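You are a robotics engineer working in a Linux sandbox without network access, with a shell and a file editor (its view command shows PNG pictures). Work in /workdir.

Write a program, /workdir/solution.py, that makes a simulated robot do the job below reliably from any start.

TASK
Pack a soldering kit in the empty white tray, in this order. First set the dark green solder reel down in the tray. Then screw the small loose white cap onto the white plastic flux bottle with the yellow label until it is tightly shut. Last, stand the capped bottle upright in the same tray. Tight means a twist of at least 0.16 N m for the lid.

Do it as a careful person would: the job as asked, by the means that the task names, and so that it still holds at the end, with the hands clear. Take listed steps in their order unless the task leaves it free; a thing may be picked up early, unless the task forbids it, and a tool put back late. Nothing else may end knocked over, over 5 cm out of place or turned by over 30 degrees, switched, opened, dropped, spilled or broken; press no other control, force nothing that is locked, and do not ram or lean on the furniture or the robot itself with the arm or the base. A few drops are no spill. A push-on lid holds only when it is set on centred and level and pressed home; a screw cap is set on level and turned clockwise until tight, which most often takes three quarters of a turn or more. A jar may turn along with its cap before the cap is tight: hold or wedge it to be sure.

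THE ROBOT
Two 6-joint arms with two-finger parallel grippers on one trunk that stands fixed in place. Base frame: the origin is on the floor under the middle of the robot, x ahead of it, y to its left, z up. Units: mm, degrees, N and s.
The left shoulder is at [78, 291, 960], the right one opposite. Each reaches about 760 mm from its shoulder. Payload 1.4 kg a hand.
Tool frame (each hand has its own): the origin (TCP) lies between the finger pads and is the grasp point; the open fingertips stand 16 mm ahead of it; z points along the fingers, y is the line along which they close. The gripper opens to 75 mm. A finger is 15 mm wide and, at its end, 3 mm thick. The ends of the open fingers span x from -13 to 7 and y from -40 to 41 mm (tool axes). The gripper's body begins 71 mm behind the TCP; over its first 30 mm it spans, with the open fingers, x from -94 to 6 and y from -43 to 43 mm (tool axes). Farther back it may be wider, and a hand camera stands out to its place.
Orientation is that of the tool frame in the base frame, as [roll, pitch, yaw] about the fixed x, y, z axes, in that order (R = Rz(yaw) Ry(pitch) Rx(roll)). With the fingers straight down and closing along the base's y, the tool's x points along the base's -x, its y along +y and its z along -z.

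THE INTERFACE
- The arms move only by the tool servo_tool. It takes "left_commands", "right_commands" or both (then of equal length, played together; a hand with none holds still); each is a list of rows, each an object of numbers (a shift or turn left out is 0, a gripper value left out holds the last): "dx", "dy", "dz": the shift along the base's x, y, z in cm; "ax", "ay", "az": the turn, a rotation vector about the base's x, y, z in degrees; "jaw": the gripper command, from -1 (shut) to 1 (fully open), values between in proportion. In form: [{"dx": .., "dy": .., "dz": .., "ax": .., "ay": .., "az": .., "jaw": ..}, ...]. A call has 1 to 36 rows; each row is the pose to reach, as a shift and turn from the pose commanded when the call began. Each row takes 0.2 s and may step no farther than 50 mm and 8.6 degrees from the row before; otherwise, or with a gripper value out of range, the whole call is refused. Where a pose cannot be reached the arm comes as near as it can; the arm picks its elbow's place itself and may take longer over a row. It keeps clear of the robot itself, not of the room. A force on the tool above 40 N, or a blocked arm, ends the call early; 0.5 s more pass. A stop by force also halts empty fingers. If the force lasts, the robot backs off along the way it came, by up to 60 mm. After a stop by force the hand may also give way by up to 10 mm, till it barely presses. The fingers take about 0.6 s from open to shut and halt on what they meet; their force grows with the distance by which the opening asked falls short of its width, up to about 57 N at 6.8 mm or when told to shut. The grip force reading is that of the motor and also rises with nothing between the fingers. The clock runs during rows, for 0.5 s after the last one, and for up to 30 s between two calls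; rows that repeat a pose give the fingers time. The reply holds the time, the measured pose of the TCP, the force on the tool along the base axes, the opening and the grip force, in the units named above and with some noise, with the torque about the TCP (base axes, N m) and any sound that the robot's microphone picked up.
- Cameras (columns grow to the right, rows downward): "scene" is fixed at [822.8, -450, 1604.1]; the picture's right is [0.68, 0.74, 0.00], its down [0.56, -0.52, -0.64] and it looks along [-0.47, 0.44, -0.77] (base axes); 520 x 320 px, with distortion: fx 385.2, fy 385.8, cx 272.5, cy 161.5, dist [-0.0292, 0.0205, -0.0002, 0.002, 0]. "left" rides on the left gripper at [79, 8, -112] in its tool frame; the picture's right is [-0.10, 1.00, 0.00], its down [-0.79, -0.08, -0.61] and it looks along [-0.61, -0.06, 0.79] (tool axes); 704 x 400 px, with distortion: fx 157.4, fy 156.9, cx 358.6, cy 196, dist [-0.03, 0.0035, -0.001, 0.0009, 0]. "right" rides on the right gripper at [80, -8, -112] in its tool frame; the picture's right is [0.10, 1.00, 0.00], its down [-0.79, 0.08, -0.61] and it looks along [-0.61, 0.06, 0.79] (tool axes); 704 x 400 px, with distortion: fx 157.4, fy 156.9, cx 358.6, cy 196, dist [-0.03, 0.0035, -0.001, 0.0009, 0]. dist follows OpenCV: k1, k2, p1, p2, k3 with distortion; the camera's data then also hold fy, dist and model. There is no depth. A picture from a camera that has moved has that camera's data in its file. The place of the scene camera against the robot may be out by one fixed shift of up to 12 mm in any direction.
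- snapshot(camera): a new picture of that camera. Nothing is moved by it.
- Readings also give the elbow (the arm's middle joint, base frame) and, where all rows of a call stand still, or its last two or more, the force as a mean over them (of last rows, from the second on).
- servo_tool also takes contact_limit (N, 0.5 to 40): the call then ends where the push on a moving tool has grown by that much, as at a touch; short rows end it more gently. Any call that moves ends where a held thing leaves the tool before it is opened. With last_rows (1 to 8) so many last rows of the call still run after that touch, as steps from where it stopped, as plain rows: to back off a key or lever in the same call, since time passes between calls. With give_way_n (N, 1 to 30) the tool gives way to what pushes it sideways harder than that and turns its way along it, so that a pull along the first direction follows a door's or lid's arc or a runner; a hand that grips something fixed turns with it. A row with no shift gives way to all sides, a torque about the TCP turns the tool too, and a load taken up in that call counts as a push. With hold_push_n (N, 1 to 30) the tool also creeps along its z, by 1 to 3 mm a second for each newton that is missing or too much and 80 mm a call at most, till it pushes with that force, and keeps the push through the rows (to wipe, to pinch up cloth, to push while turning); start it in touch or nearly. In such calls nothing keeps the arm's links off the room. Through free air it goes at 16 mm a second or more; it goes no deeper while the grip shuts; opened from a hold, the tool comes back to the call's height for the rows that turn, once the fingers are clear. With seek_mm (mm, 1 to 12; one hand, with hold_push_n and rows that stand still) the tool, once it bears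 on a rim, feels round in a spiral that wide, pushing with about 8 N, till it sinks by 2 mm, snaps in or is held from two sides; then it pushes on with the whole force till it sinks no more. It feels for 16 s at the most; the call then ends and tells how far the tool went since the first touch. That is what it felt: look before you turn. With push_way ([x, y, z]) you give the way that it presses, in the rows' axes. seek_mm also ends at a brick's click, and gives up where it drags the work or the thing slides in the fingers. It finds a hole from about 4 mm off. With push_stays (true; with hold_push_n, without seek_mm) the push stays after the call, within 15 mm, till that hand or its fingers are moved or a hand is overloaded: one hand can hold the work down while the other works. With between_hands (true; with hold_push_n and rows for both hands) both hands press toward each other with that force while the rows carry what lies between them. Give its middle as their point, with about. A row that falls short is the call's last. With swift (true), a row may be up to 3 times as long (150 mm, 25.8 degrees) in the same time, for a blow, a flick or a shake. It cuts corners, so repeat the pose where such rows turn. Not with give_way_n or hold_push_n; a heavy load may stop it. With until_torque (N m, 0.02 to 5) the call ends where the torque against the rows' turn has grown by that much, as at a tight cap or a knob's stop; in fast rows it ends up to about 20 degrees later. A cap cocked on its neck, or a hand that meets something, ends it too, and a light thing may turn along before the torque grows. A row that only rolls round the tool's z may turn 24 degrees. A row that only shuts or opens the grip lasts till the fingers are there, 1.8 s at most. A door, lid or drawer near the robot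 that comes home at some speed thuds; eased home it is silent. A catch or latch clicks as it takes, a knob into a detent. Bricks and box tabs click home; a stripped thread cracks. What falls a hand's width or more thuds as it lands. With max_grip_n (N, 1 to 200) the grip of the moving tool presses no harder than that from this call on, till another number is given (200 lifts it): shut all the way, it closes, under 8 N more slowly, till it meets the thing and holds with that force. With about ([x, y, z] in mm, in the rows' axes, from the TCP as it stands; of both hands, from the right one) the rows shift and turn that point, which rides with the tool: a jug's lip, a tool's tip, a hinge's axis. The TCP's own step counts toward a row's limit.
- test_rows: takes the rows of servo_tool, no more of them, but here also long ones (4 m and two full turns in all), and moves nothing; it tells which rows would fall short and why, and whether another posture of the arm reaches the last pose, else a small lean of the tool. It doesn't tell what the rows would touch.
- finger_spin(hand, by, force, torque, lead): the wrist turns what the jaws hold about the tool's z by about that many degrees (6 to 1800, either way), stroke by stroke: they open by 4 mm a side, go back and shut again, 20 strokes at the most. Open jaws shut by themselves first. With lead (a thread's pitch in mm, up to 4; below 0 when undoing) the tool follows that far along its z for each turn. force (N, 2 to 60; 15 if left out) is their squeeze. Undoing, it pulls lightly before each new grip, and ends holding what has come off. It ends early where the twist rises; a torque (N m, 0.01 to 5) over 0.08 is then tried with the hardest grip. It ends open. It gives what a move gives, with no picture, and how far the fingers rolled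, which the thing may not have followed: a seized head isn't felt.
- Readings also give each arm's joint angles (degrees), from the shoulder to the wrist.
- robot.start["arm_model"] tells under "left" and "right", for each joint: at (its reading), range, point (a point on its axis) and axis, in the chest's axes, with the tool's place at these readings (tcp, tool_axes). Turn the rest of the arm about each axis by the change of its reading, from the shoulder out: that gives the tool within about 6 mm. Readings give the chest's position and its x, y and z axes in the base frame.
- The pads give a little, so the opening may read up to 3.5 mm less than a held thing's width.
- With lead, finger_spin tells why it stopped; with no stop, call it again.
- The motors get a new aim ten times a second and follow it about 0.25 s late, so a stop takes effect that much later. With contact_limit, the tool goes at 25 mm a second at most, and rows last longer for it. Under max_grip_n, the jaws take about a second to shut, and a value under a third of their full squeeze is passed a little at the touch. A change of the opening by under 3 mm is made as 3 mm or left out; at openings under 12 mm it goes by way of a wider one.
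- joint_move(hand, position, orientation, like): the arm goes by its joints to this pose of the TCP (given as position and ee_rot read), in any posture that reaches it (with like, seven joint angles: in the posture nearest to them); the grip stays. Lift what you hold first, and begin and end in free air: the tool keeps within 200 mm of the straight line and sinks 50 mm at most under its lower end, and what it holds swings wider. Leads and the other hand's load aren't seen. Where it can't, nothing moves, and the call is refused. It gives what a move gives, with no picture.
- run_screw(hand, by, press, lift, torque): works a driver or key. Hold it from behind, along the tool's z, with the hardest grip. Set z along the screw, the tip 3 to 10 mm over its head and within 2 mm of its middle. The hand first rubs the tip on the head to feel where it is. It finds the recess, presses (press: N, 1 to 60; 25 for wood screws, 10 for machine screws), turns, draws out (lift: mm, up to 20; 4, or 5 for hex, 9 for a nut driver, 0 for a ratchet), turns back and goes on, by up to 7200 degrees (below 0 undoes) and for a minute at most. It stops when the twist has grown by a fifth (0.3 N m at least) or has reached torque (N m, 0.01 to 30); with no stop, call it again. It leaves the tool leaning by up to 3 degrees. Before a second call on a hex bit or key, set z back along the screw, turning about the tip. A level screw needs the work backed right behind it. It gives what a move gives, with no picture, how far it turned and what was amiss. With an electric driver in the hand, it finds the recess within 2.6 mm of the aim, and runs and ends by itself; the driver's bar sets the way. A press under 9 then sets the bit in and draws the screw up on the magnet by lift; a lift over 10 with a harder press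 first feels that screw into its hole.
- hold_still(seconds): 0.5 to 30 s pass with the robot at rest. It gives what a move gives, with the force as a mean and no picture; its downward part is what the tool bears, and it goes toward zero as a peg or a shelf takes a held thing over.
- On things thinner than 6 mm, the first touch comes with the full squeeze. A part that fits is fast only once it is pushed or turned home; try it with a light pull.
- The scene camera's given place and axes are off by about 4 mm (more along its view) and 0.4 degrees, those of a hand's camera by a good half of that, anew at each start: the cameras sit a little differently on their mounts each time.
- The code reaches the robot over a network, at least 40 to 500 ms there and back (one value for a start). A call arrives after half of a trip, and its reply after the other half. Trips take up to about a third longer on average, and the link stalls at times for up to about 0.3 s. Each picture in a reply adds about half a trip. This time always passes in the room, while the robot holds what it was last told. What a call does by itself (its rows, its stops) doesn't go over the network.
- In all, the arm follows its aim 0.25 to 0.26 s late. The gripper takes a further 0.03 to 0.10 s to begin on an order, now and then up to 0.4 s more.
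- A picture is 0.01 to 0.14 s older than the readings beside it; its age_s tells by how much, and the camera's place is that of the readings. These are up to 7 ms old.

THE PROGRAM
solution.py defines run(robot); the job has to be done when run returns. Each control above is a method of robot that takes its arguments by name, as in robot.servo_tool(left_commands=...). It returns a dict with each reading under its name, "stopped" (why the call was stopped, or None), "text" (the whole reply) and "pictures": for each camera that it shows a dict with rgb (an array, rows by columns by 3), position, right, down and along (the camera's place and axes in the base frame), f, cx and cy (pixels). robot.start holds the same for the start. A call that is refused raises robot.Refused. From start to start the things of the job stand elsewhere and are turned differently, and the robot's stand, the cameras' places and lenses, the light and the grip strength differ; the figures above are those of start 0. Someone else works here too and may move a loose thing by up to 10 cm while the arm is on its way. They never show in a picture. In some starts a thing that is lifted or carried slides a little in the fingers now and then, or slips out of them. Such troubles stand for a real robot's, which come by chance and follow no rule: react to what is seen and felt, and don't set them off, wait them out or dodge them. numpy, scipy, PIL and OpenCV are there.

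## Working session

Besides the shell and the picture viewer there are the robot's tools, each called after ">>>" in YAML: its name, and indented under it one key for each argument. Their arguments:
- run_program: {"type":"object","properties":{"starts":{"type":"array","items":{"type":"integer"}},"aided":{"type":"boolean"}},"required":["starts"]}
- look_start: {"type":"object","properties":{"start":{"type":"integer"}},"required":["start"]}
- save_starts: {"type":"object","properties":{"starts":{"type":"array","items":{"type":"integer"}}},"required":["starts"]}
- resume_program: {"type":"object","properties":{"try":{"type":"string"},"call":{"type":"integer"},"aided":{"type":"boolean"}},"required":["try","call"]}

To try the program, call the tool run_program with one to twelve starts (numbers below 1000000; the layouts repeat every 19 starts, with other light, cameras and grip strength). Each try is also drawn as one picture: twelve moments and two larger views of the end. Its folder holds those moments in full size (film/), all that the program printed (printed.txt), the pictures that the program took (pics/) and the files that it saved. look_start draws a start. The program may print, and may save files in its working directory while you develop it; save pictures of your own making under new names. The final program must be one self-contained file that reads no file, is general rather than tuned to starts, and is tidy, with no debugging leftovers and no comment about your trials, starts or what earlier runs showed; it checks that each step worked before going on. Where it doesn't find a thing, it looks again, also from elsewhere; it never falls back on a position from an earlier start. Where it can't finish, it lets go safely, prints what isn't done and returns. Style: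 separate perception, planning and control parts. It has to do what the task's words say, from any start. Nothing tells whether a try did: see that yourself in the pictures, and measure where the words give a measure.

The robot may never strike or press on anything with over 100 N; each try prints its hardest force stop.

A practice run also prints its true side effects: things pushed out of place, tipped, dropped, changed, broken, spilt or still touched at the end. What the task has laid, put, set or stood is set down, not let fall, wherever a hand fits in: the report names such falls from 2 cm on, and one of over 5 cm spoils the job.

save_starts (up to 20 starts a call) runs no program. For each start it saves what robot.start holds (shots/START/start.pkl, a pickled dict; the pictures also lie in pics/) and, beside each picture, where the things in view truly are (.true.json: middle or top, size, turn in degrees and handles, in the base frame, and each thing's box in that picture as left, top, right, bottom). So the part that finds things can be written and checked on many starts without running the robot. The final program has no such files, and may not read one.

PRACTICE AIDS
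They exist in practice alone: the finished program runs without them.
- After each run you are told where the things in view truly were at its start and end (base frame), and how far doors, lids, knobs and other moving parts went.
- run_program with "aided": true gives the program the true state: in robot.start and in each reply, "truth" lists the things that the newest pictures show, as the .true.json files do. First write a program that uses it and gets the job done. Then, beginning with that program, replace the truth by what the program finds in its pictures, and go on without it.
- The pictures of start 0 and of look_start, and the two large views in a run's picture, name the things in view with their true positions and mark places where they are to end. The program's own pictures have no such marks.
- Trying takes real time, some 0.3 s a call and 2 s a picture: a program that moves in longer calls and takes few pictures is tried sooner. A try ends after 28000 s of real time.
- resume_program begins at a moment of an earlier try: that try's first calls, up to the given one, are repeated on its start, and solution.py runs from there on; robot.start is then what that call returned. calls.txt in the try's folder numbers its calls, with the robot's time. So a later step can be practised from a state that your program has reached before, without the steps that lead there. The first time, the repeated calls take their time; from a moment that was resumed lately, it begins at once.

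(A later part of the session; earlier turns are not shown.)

View /workdir/view/a.png

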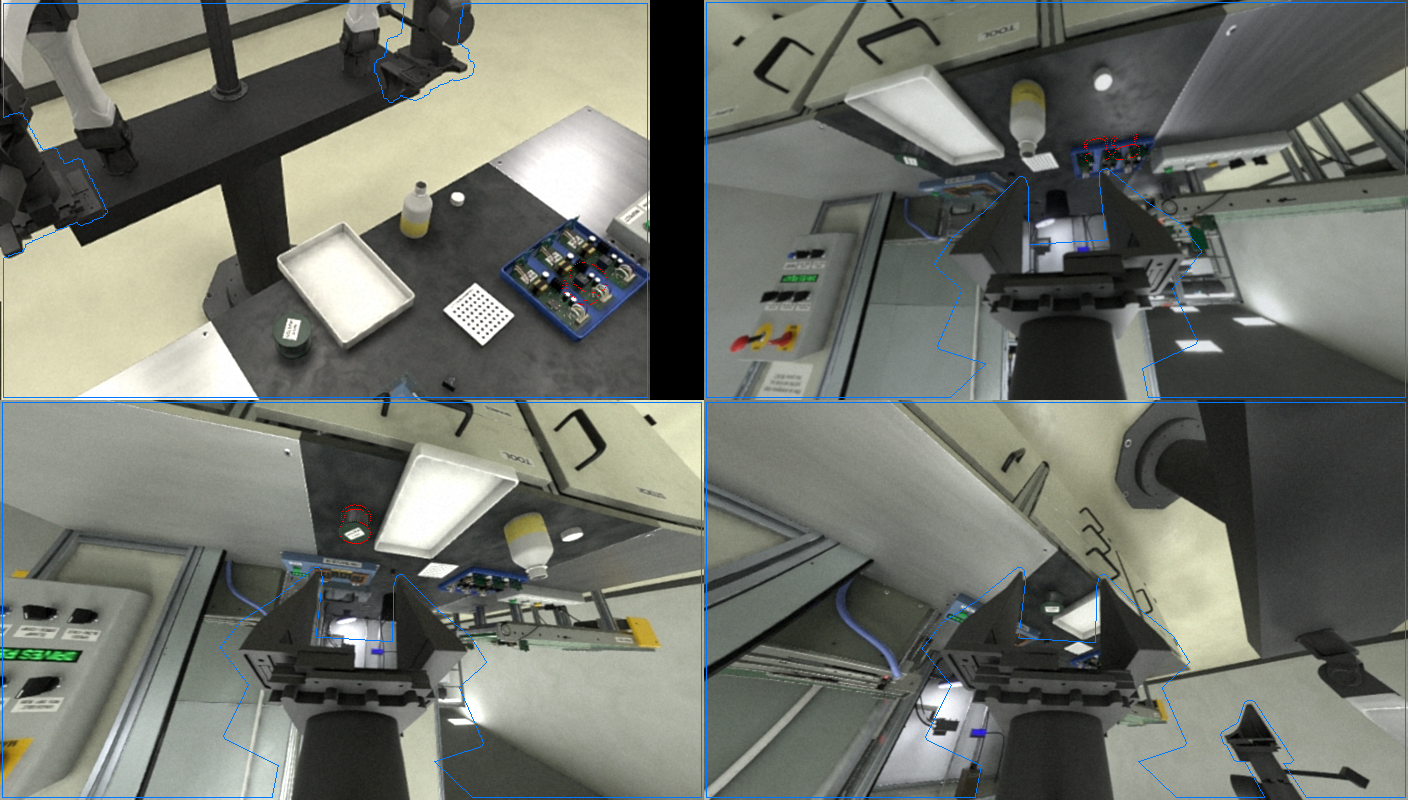

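```bash
cd /workdir && wc -l src/*.py && cat src/p0_head.py src/p1_perception.py
```

```text
  148 src/p0_head.py
  414 src/p1_perception.py
  365 src/p2_model.py
  253 src/p3_planning.py
  125 src/p4_control.py
  452 src/p5_task.py
 1757 total
"""Packs a soldering kit: reel into the tray, cap onto the flux bottle, bottle into the tray.

Lengths are in mm, angles in degrees, forces in N, all in the robot's base frame.
"""
from contextlib import suppress
from copy import copy
from dataclasses import dataclass, field
from itertools import combinations, islice, product

import cv2
import numpy as np
from scipy.ndimage import maximum_filter
from scipy.spatial import cKDTree
from scipy.spatial.transform import Rotation

# ======================================================================================
# The workplace and the parts of the kit
# ======================================================================================

BENCH_Z = 750.0
WORK_X = (270.0, 780.0)  # the part of the bench that the arms can serve
WORK_Y = (-600.0, 460.0)
EQUIPMENT_X, EQUIPMENT_Z = 620.0, 1000.0  # other equipment stands beyond this x, up to this height
BEAM_X, BEAM_Z = 130.0, 940.0  # the robot's shoulder beam reaches up to this x and height

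TRAY_HALF = np.array([80.0, 110.0])
TRAY_WALL = TRAY_FLOOR = 4.0
TRAY_TAPER = 3.0  # by how much its foot stands in from its rim

# Round shapes, as (radius, height over the foot).
REEL_FOOT, REEL_COIL, REEL_TOP = ((32.0, 0.0), (32.0, 4.0)), ((26.0, 4.0), (26.0, 40.0)), ((32.0, 40.0), (32.0, 44.0))
CAP_SHAPE = ((14.0, 0.0), (14.0, 15.0), (13.4, 16.0))
BOTTLE_BODY = ((25.0, 0.0), (28.0, 5.0), (28.0, 78.5), (26.9, 84.0), (12.4, 106.0))
BOTTLE_COLLAR = ((14.4, 108.4), (14.4, 112.2))
BOTTLE_NECK = ((11.0, 112.2), (11.0, 128.0))
BOTTLE_MOUTH = (9.7, 128.0)
BOTTLE_LABEL = ((28.0, 9.8), (28.0, 49.0))
CAP_SEAT = 117.0  # height of the cap's foot on the bottle, midway along the thread

JAW_OPEN = 75.0
FINGER_AHEAD = 16.0  # how far the fingertips stand ahead of the TCP
UP, LEVEL = np.array([0.0, 0.0, 1.0]), np.array([1.0, 1.0, 0.0])


@dataclass(frozen=True)
class Kind:
    """A thing of the kit. Its place is always that of the middle of its foot."""
    name: str
    radius: float
    height: float
    grips: tuple = ()  # (tilt of the hand, height of the TCP over the foot), best first
    weight: float = 0.0
    squeeze: float = 60.0


TRAY = Kind("tray", float(np.hypot(*TRAY_HALF)), 30.0)
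REEL = Kind("reel", 32.0, 44.0, ((45, 26), (30, 26), (55, 28), (10, 26)), 2.5)
CAP = Kind("cap", 14.0, 16.0, ((0, FINGER_AHEAD), (25, 20), (45, 20)), 0.0, 40.0)
BOTTLE = Kind("bottle", 28.0, 128.0, ((55, 65), (45, 69), (35, 72)), 0.4)
CAPPED = Kind("capped bottle", 28.0, CAP_SEAT + CAP.height, BOTTLE.grips, BOTTLE.weight)


class Setback(Exception):
    """A step has not worked out and has to be begun anew."""


def turn(vector):
    """Rotation matrix (or matrices) of a rotation vector."""
    return Rotation.from_rotvec(vector, degrees=True).as_matrix()


def turn_vector(matrix):
    return Rotation.from_matrix(matrix).as_rotvec(degrees=True)


def unit(vectors):
    vectors = np.asarray(vectors, float)
    return vectors / np.maximum(np.linalg.norm(vectors, axis=-1, keepdims=True), 1e-9)


def level_distance(a, b):
    return float(np.hypot(a[0] - b[0], a[1] - b[1]))


def heading(vector):
    return float(np.degrees(np.arctan2(vector[1], vector[0])))


def rings(profile, count=48):
    """Points on the circles (radius, height) of a round thing that stands on the origin."""
    angles = np.arange(count) * 2 * np.pi / count
    return np.vstack([np.c_[r * np.cos(angles), r * np.sin(angles), np.full(count, z)] for r, z in profile])


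def box(xs, ys, zs):
    return np.array(list(product(xs, ys, zs)), float)


@dataclass
class Pose:
    at: np.ndarray
    axes: np.ndarray = field(default_factory=lambda: np.eye(3))

    def outward(self, points):
        """Points given in this frame, in the parent frame."""
        return np.asarray(points, float) @ self.axes.T + self.at

    def inward(self, points):
        return (np.asarray(points, float) - self.at) @ self.axes

    def __mul__(self, other):
        return Pose(self.outward(other.at), self.axes @ other.axes)

    def inverse(self):
        return Pose(-self.at @ self.axes, self.axes.T)

    def shifted(self, shift):
        return Pose(self.at + shift, self.axes)

    def turned(self, vector, about):
        rotation = turn(vector)
        return Pose(about + rotation @ (self.at - about), rotation @ self.axes)


def frame(at, axes):
    """The pose with this origin whose x, y and z axes are, up to rounding, the given ones."""
    return Pose(np.array(at, float), Rotation.from_matrix(np.transpose(axes)).as_matrix())


def hand_parts(opening):
    """The gripper as convex bodies, by their corners in the tool's frame."""
    parts = [box((-94, 7), (-45, 45), (-60, -101)), box((-74, -14), (-30, 30), (-101, -180))]
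    for side in (-1, 1):
        pad = side * opening / 2
        tip = box((-4, 7), (pad, pad + 3 * side), (FINGER_AHEAD,))
        knee = box((-45, 7), (pad, pad + 19 * side), (-32,))
        root = box((-94, 7), (pad, pad + 30 * side), (-52, -68))
        parts += [np.vstack([tip, knee]), np.vstack([knee, root])]
    return parts


def body(kind):
    """Points on the hull of a round thing, in its own frame."""
    if kind in (BOTTLE, CAPPED):
        return rings(BOTTLE_BODY + ((CAP.radius, kind.height),), 16)
    return rings(((kind.radius, 0.0), (kind.radius, kind.height)), 16)


# ======================================================================================
# Perception
# ======================================================================================


class View:
    """A picture with the lens and the pose of its camera."""

    def __init__(self, picture):
        self.rgb = np.ascontiguousarray(picture["rgb"], np.uint8)
        self.pose = frame(picture["position"], [picture["right"], picture["down"], picture["along"]])
        self.focal = np.array([picture["f"], picture.get("fy", picture["f"])], float)
        self.centre = np.array([picture["cx"], picture["cy"]], float)
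        self.lens = np.array(picture.get("dist", np.zeros(5)), float)
        self.clear = np.zeros(self.rgb.shape[:2], np.uint8)
        self.clear[2:-2, 2:-2] = 1
        self.colour = self._balanced_colour()

    def _balanced_colour(self):
        """Brightness, greenness and yellowness of each pixel, with the bench's colour cast taken out."""
        rgb = self.rgb.astype(np.float32)
        grid = bench_grid(12.0, BENCH_Z)
        bench = self.sample(rgb, self.project(grid))[self.sees(grid)]
        bench = bench[(bench.min(1) > 20) & (bench.max(1) < 245)]
        if len(bench) > 100:
            rgb = rgb / np.median(bench / bench.mean(1, keepdims=True), axis=0).astype(np.float32)
        return rgb @ np.float32([[1 / 3, -0.5, 0.5], [1 / 3, 1.0, 0.5], [1 / 3, -0.5, -1.0]])

    def project(self, points):
        local = self.pose.inward(points)
        depth = np.maximum(local[..., 2], 1.0)
        x, y = np.clip(local[..., 0] / depth, -4, 4), np.clip(local[..., 1] / depth, -4, 4)
        k1, k2, p1, p2, k3 = self.lens
        r2 = x * x + y * y
        gain = 1 + r2 * (k1 + r2 * (k2 + r2 * k3))
        bent = np.stack([x * gain + 2 * p1 * x * y + p2 * (r2 + 2 * x * x),
                         y * gain + 2 * p2 * x * y + p1 * (r2 + 2 * y * y)], -1)
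        return bent * self.focal + self.centre

    @staticmethod
    def sample(image, pixels, interpolation=cv2.INTER_LINEAR):
        flat = np.clip(pixels, -9, 9999).astype(np.float32).reshape(-1, 2)
        count = len(flat)
        flat = np.vstack([flat, np.zeros((1000 - count % 1000, 2), np.float32)]).reshape(-1, 1000, 2)
        values = cv2.remap(image, flat, None, interpolation)
        return values.reshape(-1, *image.shape[2:])[:count].reshape(pixels.shape[:-1] + image.shape[2:])

    def sees(self, points):
        ahead = unit(self.pose.inward(points))[..., 2] > 0.3
        return ahead & (self.sample(self.clear, self.project(points), cv2.INTER_NEAREST) > 0)

    def colour_at(self, points):
        return self.sample(self.colour, self.project(points))

    def without(self, bodies):
        """The same view, less what lies behind the convex bodies around these sets of points."""
        view = copy(self)
        view.clear = self.clear.copy()
        for points in bodies:
            points = points[self.pose.inward(points)[:, 2] > 5.0]
            if len(points) > 2:
                hull = cv2.convexHull(np.int32(np.round(self.project(points))))
                cv2.fillConvexPoly(view.clear, hull, 0)
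                cv2.polylines(view.clear, [hull], True, 0, 3)
        return view


def bench_grid(step, height):
    xs, ys = np.meshgrid(np.arange(*WORK_X, step), np.arange(*WORK_Y, step), indexing="ij")
    return np.stack([xs, ys, np.full(xs.shape, height)], -1)


# ---- The camera's true orientation, from the level and plumb edges of the room -------


def straight_edges(view):
    """The ends of the picture's straight edges as rays in the camera's frame, and their lengths in pixels."""
    zoom, border = 1.5, np.array([30, 15])
    lens = np.array([[view.focal[0], 0, view.centre[0]], [0, view.focal[1], view.centre[1]], [0, 0, 1]])
    ideal = lens.copy()
    ideal[:2, 2] += border
    ideal[:2] *= zoom
    size = tuple(int(v) for v in (np.array(view.rgb.shape[1::-1]) + 2 * border) * zoom)
    maps = cv2.initUndistortRectifyMap(lens, view.lens, None, ideal, size, cv2.CV_32FC1)
    grey = np.uint8(255 * (cv2.cvtColor(view.rgb, cv2.COLOR_RGB2GRAY) / 255) ** 0.6)
    straight = cv2.remap(grey, *maps, cv2.INTER_CUBIC, borderMode=cv2.BORDER_REPLICATE)
    clear = cv2.remap(cv2.erode(view.clear, np.ones((5, 5), np.uint8)), *maps, cv2.INTER_NEAREST)
    found = cv2.createLineSegmentDetector(cv2.LSD_REFINE_STD, 0.6).detect(straight)[0]
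    ends = np.zeros((0, 2, 2)) if found is None else found.reshape(-1, 2, 2)
    lengths = np.linalg.norm(ends[:, 0] - ends[:, 1], axis=1) / zoom
    keep = lengths > 12
    for share in (0.1, 0.5, 0.9):
        keep &= view.sample(clear, ends[:, 0] * share + ends[:, 1] * (1 - share), cv2.INTER_NEAREST) > 0
    rays = np.concatenate([ends[keep], np.ones((keep.sum(), 2, 1))], -1) @ np.linalg.inv(ideal).T
    return rays, lengths[keep]


def room_turn(view, span):
    """The turn, within span, that makes the camera see the room's edges along the base's axes.

    Returns its rotation vector and covariance, or None if the picture shows too few such edges.
    """
    rays, lengths = straight_edges(view)
    if len(rays) < 12:
        return None

    def misses(vectors):
        """For each edge and axis, by how many pixels the edge's ends miss that direction."""
        directions = turn(vectors) @ view.pose.axes
        lines = np.cross(rays.mean(1)[:, None], directions[..., None, :, :])
        across = np.einsum("...nkj,nj->...nk", lines, rays[:, 0])
        return view.focal[0] * across / np.linalg.norm(lines[..., :2], axis=-1)

    steps = np.linspace(-span, span, 2 * int(np.ceil(span / 2)) + 1)
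    trials = box(steps, steps, steps)
    slant = np.degrees(np.abs(misses(trials)).min(-1) / (lengths / 2))
    best = None
    for vector in trials[np.argsort(-np.exp(-(slant / 1.5) ** 2) @ lengths)[:4]]:
        for tolerance in (1.5, 1.0, 0.7, 0.5, 0.3, 0.3, 0.2, 0.2):
            table = misses(vector + np.vstack([np.zeros(3), 0.01 * np.eye(3)]))
            table = table[:, np.arange(len(rays)), np.abs(table[0]).argmin(1)]
            miss, slope = table[0], (table[1:] - table[0]).T / 0.01
            noise = np.hypot(0.12, np.radians(tolerance) * lengths / 2)
            weight = (noise * (1 + (miss / noise) ** 2)) ** -2
            spread = np.linalg.inv(slope.T @ (slope * weight[:, None]) + np.eye(3) / 25)
            vector = vector - spread @ slope.T @ (weight * miss)
        support = np.exp(-(miss / noise / 1.5) ** 2) @ lengths
        if best is None or support > best[0]:
            best = support, vector, spread
    support, vector, spread = best
    if support < 700 or np.abs(vector).max() > span + 2:
        return None
    return vector, spread


# ---- Outlines of the things, and fitting them to a picture ---------------------------


def silhouette(view, points, behind=()):
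    """Points and tangents along the outline of a convex body, less what other convex bodies cover."""
    pixels = view.project(points)
    order = cv2.convexHull(np.float32(pixels), returnPoints=False)[:, 0]
    order = np.append(order, order[0])
    run = np.append(0, np.cumsum(np.linalg.norm(np.diff(pixels[order], axis=0), axis=1)))
    stations = np.linspace(0, run[-1], int(np.clip(run[-1] / 2, 24, 160)), endpoint=False)
    side = np.clip(np.searchsorted(run, stations, "right") - 1, 0, len(order) - 2)
    share = (stations - run[side]) / np.maximum(run[side + 1] - run[side], 1e-9)
    along = points[order[side + 1]] - points[order[side]]
    return uncovered(view, (points[order[side]] + share[:, None] * along, unit(along)), behind)


def circle(view, pose, radius, height):
    scale = np.linalg.norm(np.diff(view.project(pose.outward([[0, 0, height], [radius, 0, height]])), axis=0))
    local = rings([(radius, height)], int(np.clip(3 * scale, 24, 96)))
    return pose.outward(local), unit(np.cross(UP, local)) @ pose.axes.T


def uncovered(view, edge, bodies):
    points, tangents = edge
    keep = np.ones(len(points), bool)
    for body in bodies:
        hull = cv2.convexHull(np.float32(view.project(body)))
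        keep &= np.array([cv2.pointPolygonTest(hull, pixel, True) < -1.0 for pixel in view.project(points).tolist()], bool)
    return points[keep], tangents[keep]


def facing(view, pose, edge, sign=1):
    """The part of a circle on a round thing that faces the camera, or with sign -1 faces away."""
    points, tangents = edge
    keep = sign * np.sum(np.cross(tangents, pose.axes[:, 2]) * unit(view.pose.at - points), 1) > 0.08
    return points[keep], tangents[keep]


def tray_edges(view, pose):
    rim, foot = (box(*np.outer(TRAY_HALF - inset, (-1, 1)), (z,)) for inset, z in ((0.0, TRAY.height), (TRAY_TAPER, 0.0)))
    points, tangents = silhouette(view, pose.outward(np.vstack([rim, foot])))
    keep = (np.max(TRAY_HALF - np.abs(pose.inward(points)[:, :2]), axis=1) > 18) & (np.abs(tangents[:, 2]) < 0.1)
    return [(points[keep], tangents[keep])]


def reel_edges(view, pose):
    foot, coil, top = (pose.outward(rings(part)) for part in (REEL_FOOT, REEL_COIL, REEL_TOP))
    return [silhouette(view, top), silhouette(view, coil, (top,)), silhouette(view, foot, (top, coil))]


def cap_edges(view, pose):
    return [silhouette(view, pose.outward(rings(CAP_SHAPE))), facing(view, pose, circle(view, pose, *CAP_SHAPE[1]))]


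def flask_edges(view, pose, top):
    """The bottle's body with its label, under the round shape top."""
    flask, collar, top = (pose.outward(rings(part)) for part in (BOTTLE_BODY, BOTTLE_COLLAR, top))
    label = [uncovered(view, facing(view, pose, circle(view, pose, *edge)), (top, collar)) for edge in BOTTLE_LABEL]
    return [silhouette(view, flask, (top, collar)), silhouette(view, top, (collar,))] + label


def bottle_edges(view, pose):
    return flask_edges(view, pose, BOTTLE_NECK) + [facing(view, pose, circle(view, pose, *BOTTLE_MOUTH))]


def capped_edges(view, pose):
    return flask_edges(view, pose, np.add(CAP_SHAPE, (0.0, CAP_SEAT)))


@dataclass
class Sighting:
    """A thing as one picture shows it. The pose is that of the middle of its foot."""
    pose: Pose
    spread: np.ndarray  # covariance of its place
    support: float  # share of the visible outline that lies on edges of the picture
    visible: float  # share of the outline that is in sight

    @property
    def convincing(self):
        return self.support > 0.7 and self.visible > 0.45

    @property
    def proof(self):
        return self.support * self.visible


def edge_profiles(view, edges_of, pose, reach, turns):
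    """Edge strength across each visible point of the outline, and how those points move with the pose."""
    points, tangents = (np.vstack(part) for part in zip(*edges_of(view, pose)))
    seen = view.sees(points)
    points, tangents = points[seen], tangents[seen]
    pixels = view.project(points)
    along = unit(view.project(points + 0.5 * tangents) - pixels)
    normals = np.c_[-along[:, 1], along[:, 0]]
    offsets = np.arange(-reach - 0.5, reach + 0.51, 0.25)
    lines = pixels[:, None] + offsets[:, None] * normals[:, None]
    colours = np.mean([view.sample(view.colour, lines + side * along[:, None], cv2.INTER_CUBIC)
                       for side in (-0.7, 0.0, 0.7)], axis=0)
    strength = np.linalg.norm((colours[:, 4:] - colours[:, :-4]) * [1.0, 1.5, 0.7], axis=-1)
    motions = list(np.eye(3)) + [np.radians(np.cross(axis, points - pose.at)) for axis in turns]
    slopes = np.stack([np.sum((view.project(points + 0.1 * m) - pixels) * normals, 1) / 0.1 for m in motions], 1)
    return strength, offsets[2:-2], slopes, seen.mean() if len(seen) else 0.0


def fit_outline(view, edges_of, pose, doubt, height_doubt, turns=()):
    """Moves a thing, from a guess good to about doubt, till its outline lies on the picture's edges.

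    Its height is trusted to height_doubt. It may also turn about the axes in turns.
    """
    guess = pose.at
    turns = np.reshape(turns, (-1, 3))

    def moved(step):
        return Pose(pose.at + step[:3], turn(step[3:] @ turns) @ pose.axes)

    ray = unit(pose.at - view.pose.at)
    scale = view.focal[0] / max(view.pose.inward(pose.at)[2], 40.0)
    reach = float(np.ceil(np.clip(1.5 * (doubt + height_doubt / 2) * scale, 3, 16)))
    strength, offsets, slopes, visible = edge_profiles(view, edges_of, pose, reach, turns)
    if len(strength) < 12:
        return None
    across = np.linspace(-doubt, doubt, 2 * int(np.clip(doubt * scale * 1.5, 3, 8)) + 1)
    deep = np.linspace(-2, 2, 7) * height_doubt / max(abs(ray[2]), 0.4)
    sideways = unit(np.cross(ray, [0.3, 0.9, 0.1]))
    trials = np.array(list(product(across, across, deep, *[(-3.0, 0.0, 3.0)] * len(turns))))
    trials[:, :3] = trials[:, :3] @ np.array([sideways, np.cross(ray, sideways), ray])
    index = np.clip(np.rint((trials @ slopes.T - offsets[0]) / 0.25).astype(int), 0, len(offsets) - 1)
    pose = moved(trials[np.sqrt(strength)[np.arange(len(strength)), index].sum(1).argmax()])

    for reach, tolerance in ((2.5, 1.0), (1.5, 0.6), (1.5, 0.4), (1.5, 0.4)):
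        strength, offsets, slopes, visible = edge_profiles(view, edges_of, pose, reach, turns)
        if len(strength) < 12:
            return None
        peak = strength.argmax(1)
        inner = np.clip(peak, 1, len(offsets) - 2)
        before, top, after = (strength[np.arange(len(peak)), inner + k] for k in (-1, 0, 1))
        shift = offsets[inner] + 0.125 * np.clip((before - after) / np.minimum(before - 2 * top + after, -1e-6), -2, 2)
        trust = (peak == inner) * np.clip((top - 2.0) / 6.0, 0, 1)
        prior = np.diag([0.2 / doubt ** 2] * 2 + [0.5 / height_doubt ** 2] + [1e-2] * len(turns))
        pull = prior[:, :3] @ (guess - pose.at)
        step = np.zeros(slopes.shape[1])
        for _ in range(5):
            weight = trust / (1 + ((shift - slopes @ step) / tolerance) ** 2)
            normal = slopes.T @ (slopes * weight[:, None])
            step = np.linalg.solve(normal + prior, slopes.T @ (weight * shift) + pull)
        pose = moved(step)
    support = np.mean((trust > 0.3) & (np.abs(shift - slopes @ step) < 0.7))
    spread = np.linalg.inv(normal / max(weight.sum(), 1.0) + 1e-6 * np.eye(len(step)))[:3, :3] * (0.15 / max(support, 0.1) ** 2) ** 2
    return Sighting(pose, spread, float(support), float(visible))


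# ---- Finding the things on the bench -------------------------------------------------


def peaks(score, grid, floor, count=4):
    """The best places of a score over the bench, best first."""
    rows, columns = np.nonzero((score == maximum_filter(score, 9)) & (score > floor))
    return [(rows[k], columns[k], np.append(grid[rows[k], columns[k], :2], BENCH_Z))
            for k in np.argsort(-score[rows, columns])[:count]]


class TopView:
    """A picture laid out flat, as it would be if all that it shows lay at one height."""

    def __init__(self, view, height, step):
        self.grid = bench_grid(step, height)
        self.seen = np.float32(view.sees(self.grid))
        self.bright, self.green, self.yellow = np.moveaxis(view.colour_at(self.grid), -1, 0)
        self.step = step

    def offsets(self, reach):
        line = np.arange(-int(reach / self.step), int(reach / self.step) + 1) * self.step
        return np.meshgrid(line, line, indexing="ij")

    def mean(self, layer, window, least=0.5):
        """Mean of a layer over a window around each place; nan where too little of it is in sight."""
        window = np.float32(window / window.sum())
        total, seen = (cv2.filter2D(np.float32(image), -1, window, borderType=cv2.BORDER_CONSTANT)
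                       for image in (layer * self.seen, self.seen))
        return np.where(seen > least, total / np.maximum(seen, least), np.nan)


def tray_guesses(view):
    """An evenly bright rectangle with darker bench along its sides."""
    top = TopView(view, BENCH_Z + TRAY.height / 2, 5.0)
    light = np.log(top.bright + 20) - 3 * (np.abs(top.yellow) + np.abs(top.green)) / (top.bright + 20)
    x, y = top.offsets(170)
    yaws, scores = np.arange(0, 180, 6), []
    for yaw in yaws:
        local = np.stack([x, y], -1) @ turn(yaw * UP)[:2, :2]
        outside = np.max(np.abs(local) - TRAY_HALF, axis=-1)
        border = (outside > 5) & (outside < 25)
        scores.append(top.mean(light, outside < -5) - top.mean(np.minimum(light, np.log(140)), border, 0.35))
    scores = np.nan_to_num(scores)
    return [Pose(at, turn(yaws[scores[:, i, j].argmax()] * UP)) for i, j, at in peaks(scores.max(0), top.grid, 0.2, 5)]


def reel_guesses(view):
    """A green ring around a white label."""
    top = TopView(view, BENCH_Z + REEL.height, 3.0)
    radius = np.hypot(*top.offsets(40))
    rim = (radius > 21) & (radius < 29)
    green = top.mean(np.clip(top.green / (top.bright + 15), -0.1, 0.18), rim)
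    label = top.mean(np.log(top.bright + 10), radius < 11) - top.mean(np.log(top.bright + 10), rim)
    return [Pose(at) for _, _, at in peaks(np.nan_to_num(np.maximum(green, 0) * np.clip(label, 0, 1.2)), top.grid, 0.025)]


def cap_guesses(view):
    """A small colourless disc that is brighter than what lies around it."""
    top = TopView(view, BENCH_Z + CAP.height, 2.5)
    x, y = top.offsets(24)
    radius = np.hypot(x, y)
    light = np.log(top.bright + 20)
    tint = (np.abs(top.yellow) + np.abs(top.green)) / (top.bright + 20)
    around = [top.mean(light, (radius > 17) & (radius < 23) & (x * dx + y * dy > 0.7 * radius), 0.3)
              for dx, dy in rings([(1, 0)], 8)[:, :2]]
    around = np.sort(np.nan_to_num(around, nan=9.0), axis=0)[:6].mean(0)
    score = top.mean(light - 2 * tint, radius < 11, 0.7) - around
    return [Pose(at) for _, _, at in peaks(np.nan_to_num(score), top.grid, 0.1, 8)]


def bottle_guesses(view):
    """A yellow band with a colourless, light body over it."""
    grid = bench_grid(6.0, BENCH_Z)
    toward = unit((view.pose.at - grid) * LEVEL)
    wall = np.stack([grid + BOTTLE.radius * toward @ turn(angle * UP) for angle in (-50, -20, 20, 50)])

    def band(heights):
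        points = np.concatenate([wall + height * UP for height in heights])
        bright, green, yellow = np.moveaxis(view.colour_at(points), -1, 0)
        seen = view.sees(points)
        tint = np.clip((yellow - np.abs(green - yellow / 3)) / (bright + 15), 0, 0.5)
        return [(layer * seen).sum(0) / np.maximum(seen.sum(0), len(points) / 2) for layer in (tint, bright)]

    (label, label_bright), (body, body_bright) = band((14, 25, 36)), band((54, 66, 78))
    score = (label - body) * np.clip(body_bright / (label_bright + 1), 0, 1)
    return [Pose(at) for _, _, at in peaks(score, grid, 0.12)]


def front_edge(view):
    """The x at which the dark bench begins, seen from its far side; None if that edge doesn't show."""
    top = TopView(view, BENCH_Z, 4.0)
    light = np.where(top.seen > 0, np.log(top.bright + 20), np.nan)[:, np.abs(top.grid[0, :, 1]) < 300]
    falls = np.mean(np.nan_to_num(light[:-4] - light[4:]) > 0.3, axis=1)
    rows = np.nonzero(falls > max(0.25, 0.8 * falls.max()))[0]
    return float(top.grid[rows[:4] + 2, 0, 0].mean()) if len(rows) else None


EDGES = {TRAY: tray_edges, REEL: reel_edges, CAP: cap_edges, BOTTLE: bottle_edges, CAPPED: capped_edges}
GUESSES = {TRAY: tray_guesses, REEL: reel_guesses, CAP: cap_guesses, BOTTLE: bottle_guesses, CAPPED: bottle_guesses}
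SUPPORT = {TRAY: 0.7, REEL: 0.45, CAP: 0.72, BOTTLE: 0.55, CAPPED: 0.5}


WHITE = {TRAY: box(np.linspace(-72, 72, 7), np.linspace(-102, 102, 9), (TRAY.height,)),
         CAP: rings([(4.0, CAP.height), (9.0, CAP.height)], 8)}


def is_white(view, points):
    bright, green, yellow = view.colour_at(points)[view.sees(points)].T
    return np.sum((bright < 60) | (np.abs(green) + np.abs(yellow) > 0.2 * (bright + 20))) <= 0.1 * len(bright)


def sight(view, kind, pose, doubt, height_doubt, turns=()):
    """The thing as the view shows it near a pose; None if it isn't there."""
    sighting = fit_outline(view, EDGES[kind], pose, doubt, height_doubt, [UP] if kind is TRAY else turns)
    if sighting is None or sighting.support < SUPPORT[kind] or sighting.visible < 0.35:
        return None
    return sighting if kind not in WHITE or is_white(view, sighting.pose.outward(WHITE[kind])) else None


def search(view, kind, height_doubt, near=None):
    """All that the view shows of this kind, the likeliest first. Near a pose, it is found by its outline alone."""
    guesses = [guess for guess in GUESSES[kind](view) if kind.radius * view.focal[0] > 4 * np.linalg.norm(guess.at - view.pose.at)]
    found = [sight(view, kind, guess, 10.0 if kind is TRAY else 6.0, height_doubt) for guess in guesses]
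    found = [(each.proof - 0.05 * rank, each) for rank, each in enumerate(found) if each and each.visible > 0.7]
    if near and not found:
        around = [sight(view, kind, near.shifted(shift), 7.0, height_doubt) for shift in rings([(14.0, 0.0)], 6)]
        found = [(each.proof, each) for each in around if each and each.convincing]
    return [each for _, each in sorted(found, key=lambda pair: -pair[0])]
```

```bash
cd /workdir && cat src/p2_model.py
```

```text
# ======================================================================================
# Where the arms, the cameras and the things truly are
# ======================================================================================

JOINTS = [0, 1, 3, 4, 5, 6]  # the readings list a seventh joint that doesn't move
LEAST_BEND = 38.0  # of the elbow; a straighter arm is unsteady


def read_pose(reply, side):
    axes = Rotation.from_euler("xyz", reply[f"{side}_ee_rot"], degrees=True).as_matrix()
    return Pose(np.array(reply[f"{side}_position"], float), axes)


def hand_pose(at, azimuth, tilt):
    """Fingers closing level, tilted from straight down toward an azimuth."""
    return Pose(np.array(at, float), turn(azimuth * UP) @ turn([0, -tilt, 0]) @ np.diag([-1.0, 1.0, -1.0]))


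class Kinematics:
    def __init__(self, start, side):
        model = start["arm_model"][side]
        chest = frame(start["chest position"], start["chest axes"])
        self.home = np.array(model["at"], float)[JOINTS]
        self.limits = np.array(model["range"], float)[JOINTS].T
        self.points = chest.outward(np.array(model["point"])[JOINTS])
        self.axes = unit(np.array(model["axis"])[JOINTS]) @ chest.axes.T
        self.tool = chest * frame(model["tcp"], model["tool_axes"])

    @property
    def base(self):
        return self.points[0]

    def shifted(self, shift):
        other = copy(self)
        other.points, other.tool = self.points + shift, self.tool.shifted(shift)
        return other

    def skeleton(self, joints):
        """The tool's pose, and a point and the direction of each joint's axis."""
        link, points, axes = Pose(np.zeros(3)), [], []
        for rotation, point, axis in zip(turn(self.axes * (joints - self.home)[:, None]), self.points, self.axes):
            points.append(link.outward(point))
            axes.append(link.axes @ axis)
            link = link * Pose(point - rotation @ point, rotation)
        return link * self.tool, np.array(points), np.array(axes)

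    def chain(self, joints):
        """The tool's pose, and the Jacobian of its place and orientation."""
        tool, points, axes = self.skeleton(joints)
        return tool, np.hstack([np.radians(np.cross(axes, tool.at - points)), axes]).T

    def forward(self, joints):
        return self.skeleton(joints)[0]

    def inverse(self, pose, seed=None):
        """The joint angles for a pose, ignoring their limits; None if it is out of reach."""
        joints = np.array([heading(pose.at - self.base), 40.0, 85.0, 30.0, 90.0, 0.0] if seed is None else seed, float)
        for _ in range(20):
            tool, jacobian = self.chain(joints)
            error = np.r_[pose.at - tool.at, turn_vector(pose.axes @ tool.axes.T)]
            if np.abs(error).max() < 0.01:
                return joints
            step = np.linalg.solve(jacobian.T @ jacobian + 1e-3 * np.eye(6), jacobian.T @ error)
            joints += step * min(1.0, 25.0 / np.abs(step).max())
            joints[2] = max(joints[2], 18.0)  # keeps the elbow up
        return None

    def slack(self, joints):
        """How far the joint nearest to its limit is from it."""
        return float(min(np.min([joints - self.limits[0], self.limits[1] - joints]), joints[2] - LEAST_BEND))


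class Estimator:
    """One Kalman filter for named groups of unknowns. Slopes are given as a dict by those names."""

    def __init__(self):
        self.state, self.spread, self.slots = np.zeros(0), np.zeros((0, 0)), {}

    def __getitem__(self, name):
        return self.state[self.slots[name]]

    def reset(self, name, value, spread):
        """Starts a group afresh, unrelated to all others."""
        if name not in self.slots:
            self.slots[name] = slice(len(self.state), len(self.state) + len(value))
            self.state, self.spread = np.append(self.state, value), np.pad(self.spread, (0, len(value)))
        slot = self.slots[name]
        self.spread[slot, :] = self.spread[:, slot] = 0.0
        self.state[slot], self.spread[slot, slot] = value, spread

    def loosen(self, name, errors):
        self.spread[self.slots[name], self.slots[name]] += np.diag(np.square(errors))

    def _rows(self, slopes):
        return sum(np.atleast_2d(block) @ np.eye(len(self.state))[self.slots[name]] for name, block in slopes.items())

    def doubt(self, slopes):
        rows = self._rows(slopes)
        return np.sqrt(np.diag(rows @ self.spread @ rows.T))

    def update(self, error, slopes, noise):
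        """Takes in a measurement, unless it is far off what is known. Returns whether it did."""
        error, rows = np.atleast_1d(error), self._rows(slopes)
        total = np.linalg.inv(rows @ self.spread @ rows.T + noise)
        if error @ total @ error > 25:
            return False
        gain = self.spread @ rows.T @ total
        self.state = self.state + gain @ error
        self.spread = self.spread - gain @ rows @ self.spread
        return True


class SceneCamera:
    """The fixed camera. Unknown are the errors of its given place and orientation."""
    name, load = "scene", None

    def __init__(self, estimator):
        self.estimator, self.given = estimator, None
        estimator.reset(self.name, np.zeros(6), np.diag([7.0] * 3 + [0.4] * 3) ** 2)

    def read_camera(self, pose):
        self.given = pose

    def camera(self):
        """The camera's true pose, and the slopes of its place and orientation by the unknowns."""
        errors = self.estimator[self.name]
        return Pose(self.given.at + errors[:3], turn(errors[3:]) @ self.given.axes), np.eye(6)


class ArmModel:
    """An arm with its camera. Unknown are the offsets of its joint readings, its camera's mount and its base.

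    The offsets turn the hand by degrees, yet leave it within millimetres of its reading where it rests.
    """

    def __init__(self, start, side, estimator):
        self.name, self.estimator = side, estimator
        self.nominal = Kinematics(start, side)
        self.given_mount = read_pose(start, side).inverse() * View(start["pictures"][side]).pose
        self.load = None
        self.read(start)
        rest = self.nominal.inverse(hand_pose([300.0, np.copysign(290.0, self.nominal.base[1]), 1000.0], 0.0, 0.0))
        errors = np.diag([0.5, 0.4, 0.4, 2.0, 2.0, 2.5] + [1.5] * 3 + [2.0] * 3)
        errors[9:, :6] = -self.nominal.chain(rest)[1][:3] @ errors[:6, :6]
        estimator.reset(side, np.zeros(12), errors @ errors.T)

    def read(self, reply):
        self.joints = np.array(reply[f"{self.name}_joint angles"], float)[JOINTS]
        self._refine(read_pose(reply, self.name))
        self.opening = reply[f"{self.name}_grip_width"]
        self.twist = reply[f"{self.name}_moment"][2]
        self.reply = reply

    def read_camera(self, pose):
        """Takes in the reading that comes with a picture. The offsets change a little with posture and load."""
        self._refine(pose * self.given_mount.inverse())
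        self.estimator.loosen(self.name, [0.06] * 6 + [0.0] * 3 + [0.3] * 3)

    def _refine(self, tool):
        """Takes the joint angles from a reading of the tool's pose, which is the finer one."""
        joints = self.nominal.inverse(tool, self.joints)
        if joints is not None and np.abs(joints - self.joints).max() < 2.0:
            self.joints = joints

    @property
    def offsets(self):
        return self.estimator[self.name][:6]

    @property
    def mount(self):
        return self.given_mount.shifted(self.estimator[self.name][6:9])

    @property
    def kinematics(self):
        return self.nominal.shifted(self.estimator[self.name][9:])

    @property
    def true_joints(self):
        return self.joints + self.offsets

    @property
    def pose(self):
        return self.kinematics.forward(self.true_joints)

    def camera(self):
        """The camera's true pose, and the slopes of its place and orientation by the unknowns."""
        tool, jacobian = self.kinematics.chain(self.true_joints)
        camera = tool * self.mount
        place = jacobian[:3] + np.radians(np.cross(jacobian[3:].T, camera.at - tool.at)).T
        return camera, np.block([[place, tool.axes, np.eye(3)], [jacobian[3:], np.zeros((3, 6))]])

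    def learn_from_grip(self, aside):
        """Takes in how far aside in the tool's frame a thing was seen that lies midway between the fingers."""
        self.estimator.update(-aside, {self.name: np.eye(12)[7]}, 0.3 ** 2)

    def learn_from_touch(self, height):
        """Takes in that the fingertips, pointing down, rest on something of a known height."""
        tool, jacobian = self.kinematics.chain(self.true_joints)
        self.estimator.update(height + FINGER_AHEAD - tool.at[2], {self.name: np.r_[jacobian[2], np.zeros(3), UP]}, 1.0)

    def heading_to(self, at):
        return heading(at - self.nominal.base)

    def reaches(self, pose, slack):
        joints = self.kinematics.inverse(pose)
        return joints is not None and self.nominal.slack(joints - self.offsets) > slack


def walls_between(tray, a, b):
    """The corners of those walls of the tray that have one of two points on either side."""
    corners, ends = box(*np.outer(TRAY_HALF, (-1, 1)), (0.0, TRAY.height)), tray.inward([a, b])
    return [tray.outward(corners[side * corners[:, axis] > 0]) for axis, side in product((0, 1), (-1, 1))
            if np.prod(side * ends[:, axis] - TRAY_HALF[axis]) < 0]


class Tracker:
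    """Keeps the places of the things up to date, and calibrates the cameras by them and by the room's edges."""

    def __init__(self, robot, arms, estimator):
        self.robot, self.arms, self.estimator = robot, arms, estimator
        self.scene = SceneCamera(estimator)
        self.kinds = [BOTTLE, REEL, CAP, TRAY]
        self.places = {}
        self.proofs = {}  # how well each thing has been seen where it is taken to be

    def in_tray(self, at):
        return TRAY in self.places and bool(np.all(np.abs(self.places[TRAY].inward(at)[:2]) < TRAY_HALF))

    def floor(self, at):
        return BENCH_Z + TRAY_FLOOR * self.in_tray(at)

    def note(self, kind, at=None, proof=1.0):
        """Records that a thing now stands at about this place, or else that its place is not known."""
        self.places.pop(kind, None)
        if at is not None:
            self.places[kind], self.proofs[kind] = Pose(np.append(at[:2], self.floor(at))), proof
            self.estimator.reset(kind, at[:2], 300.0 ** 2 * np.eye(2))

    def exchange(self, old, new):
        """For the bottle, when it has gained or lost its cap."""
        self.kinds = [new, REEL] + [CAP] * (new is BOTTLE) + [TRAY]
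        place = self.places.pop(old, None)
        self.note(new, place and place.at)

    def doubt(self, eye):
        """Standard errors of a camera's place and orientation."""
        return self.estimator.doubt({eye.name: eye.camera()[1]})

    def view(self, eye, picture=None):
        """A new picture from a hand or from the scene camera, with the camera's true pose."""
        view = View(picture or self.robot.snapshot(camera=eye.name)["pictures"][eye.name])
        eye.read_camera(view.pose)
        view.pose, slopes = eye.camera()
        view = view.without(arm.pose.outward(part) for arm in self.arms for part in hand_parts(arm.opening))
        found = room_turn(view, min(9.0, 1.0 + 3 * self.doubt(eye)[3:].max()))
        if found and self.estimator.update(found[0], {eye.name: slopes[3:]}, 4 * found[1] + 0.2 ** 2 * np.eye(3)):
            view.pose = Pose(eye.camera()[0].at, turn(found[0]) @ view.pose.axes)
        return view

    def _unobstructed(self, view, kind):
        """The view without the things that may cover this one."""
        others = [(other, place) for other, place in self.places.items() if other not in (kind, TRAY)]
        others += [(arm.load.kind, arm.pose * arm.load.pose) for arm in self.arms if arm.load]
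        walls = []
        if kind in self.places and kind is not TRAY:
            at = self.places[kind].at
            others = [(other, place) for other, place in others if place.at[2] > BENCH_Z + 10
                      or level_distance(view.pose.at, place.at) < level_distance(view.pose.at, at)]
            walls = walls_between(self.places[TRAY], view.pose.at, at) if TRAY in self.places else []
        return view.without([place.outward(body(other)) for other, place in others] + walls)

    def _sight(self, view, kind, eye):
        """A thing as the view shows it: where it was, or not far from there, or else more clearly than there."""
        view, known, doubt = self._unobstructed(view, kind), self.places.get(kind), self.doubt(eye)[:3]
        sighting = known and sight(view, kind, known, 5 + 1.5 * doubt[:2].max(), 1.5 + doubt[2])
        if sighting:
            return sighting
        for each in search(view, kind, 2 + doubt[2], known):
            if kind is CAP and self.in_tray(each.pose.at):  # the tray's corners look like it
                continue
            if not known or level_distance(each.pose.at, known.at) < 140 or each.proof > self.proofs[kind] + 0.05:
                return each
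        return None

    def _learn(self, kind, eye, sighting, ray):
        """Takes in where a thing's foot was seen from the camera. Returns whether that can be so."""
        floor = BENCH_Z if kind is TRAY else self.floor(sighting.pose.at)
        noise = (8 if kind is TRAY else 2) * sighting.spread + np.eye(3) * (1.0 + (0.005 * np.linalg.norm(ray)) ** 2)

        def update():
            camera, slopes = eye.camera()
            error = np.append(self.estimator[kind], floor) - camera.at - ray
            return self.estimator.update(error, {eye.name: slopes[:3], kind: -np.eye(3)[:, :2]}, noise)

        if kind not in self.places or not update():
            astray = abs(sighting.pose.at[2] - floor) > 4 * np.hypot(np.sqrt(noise[2, 2]), self.doubt(eye)[2])
            if astray or sighting.visible < 0.7 and (kind is TRAY or not sighting.convincing):
                return False
            self.note(kind, sighting.pose.at, 0.0)
            update()
        axes = sighting.pose.axes if sighting.convincing else self.places[kind].axes
        self.places[kind] = Pose(np.append(self.estimator[kind], floor), axes)
        self.proofs[kind] = max(self.proofs[kind], sighting.proof)
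        return True

    @staticmethod
    def update_load(view, arm):
        """Finds how a thing lies in the hand that holds it. Returns whether the view shows it."""
        load, tool = arm.load, view.pose * arm.mount.inverse()
        expected = tool * load.pose
        sighting = sight(view, load.kind, expected, 3.0, 0.1 if load.kind is CAP else 1.0)
        if not sighting or np.linalg.norm(sighting.pose.at - expected.at) > 3.0:
            slid = [sight(view, load.kind, expected.shifted(-drop * UP), 4.0, 3.0, [tool.axes[:, 1]])
                    for drop in np.arange(0.0, min(load.kind.height, 45.0), 8.0)]
            slid = max(filter(None, slid), key=lambda each: each.support, default=None)
            if slid and slid.support > (sighting.support + 0.1 if sighting else 0.6):
                sighting = slid
        if sighting is None:
            return False
        load.pose = tool.inverse() * sighting.pose
        if load.kind is CAP:
            before = arm.mount
            arm.learn_from_grip(load.pose.at[1])
            load.pose = arm.mount * before.inverse() * load.pose
        return True

    @staticmethod
    def load_rests_at(arm, height):
        """Corrects the load's distance from the camera, now that a touch has told the height of its foot."""
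        foot = arm.pose.outward(arm.load.pose.at)
        ray = foot + arm.load.kind.height / 2 * UP - arm.camera()[0].at
        arm.load.pose = Pose(arm.pose.inward(foot + ray * (height - foot[2]) / ray[2]), arm.load.pose.axes)

    def cap_miss(self, arm):
        """The way from the cap that rests on the bottle's rim to the neck's middle; None if that doesn't show.

        The light bottle leans under the cap.
        """
        view = self.view(arm)
        if not self.update_load(view, arm):
            return None
        cap = view.pose * arm.mount.inverse() * arm.load.pose
        view = view.without([cap.outward(body(CAP))])
        bottle = sight(view, BOTTLE, Pose(cap.at - BOTTLE.height * UP), 5.0, 0.05, np.eye(3)[:2])
        return bottle and (bottle.pose.outward(BOTTLE.height * UP) - cap.at) * LEVEL

    def look(self, eye=None, picture=None):
        """Takes a picture, with the scene camera if no arm is given, and learns from it. Returns the kinds seen."""
        eye = eye or self.scene
        view, seen = self.view(eye, picture), {}
        load = [eye.load.kind] if eye.load and self.update_load(view, eye) else []
        for kind in self.kinds:
            if not any(arm.load and arm.load.kind is kind for arm in self.arms):
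                view.pose = Pose(eye.camera()[0].at, view.pose.axes)
                sighting = self._sight(view, kind, eye)
                if sighting and self._learn(kind, eye, sighting, sighting.pose.at - view.pose.at):
                    seen[kind] = view.pose.inward(sighting.pose.at + kind.height * UP), sighting.spread
        for kind, place in self.places.items():
            at = np.append(self.estimator[kind], place.at[2])
            if kind in seen and kind is not TRAY and eye is not self.scene:
                top, noise = seen[kind]
                leeway = np.diag([4.0, 4.0, 2.0])  # up close, the picture knows better than the arm's model
                at += leeway @ np.linalg.solve(leeway + noise, eye.camera()[0].outward(top) - kind.height * UP - at)
            self.places[kind] = Pose(np.append(at[:2], place.at[2]), place.axes)
        return load + list(seen)
```

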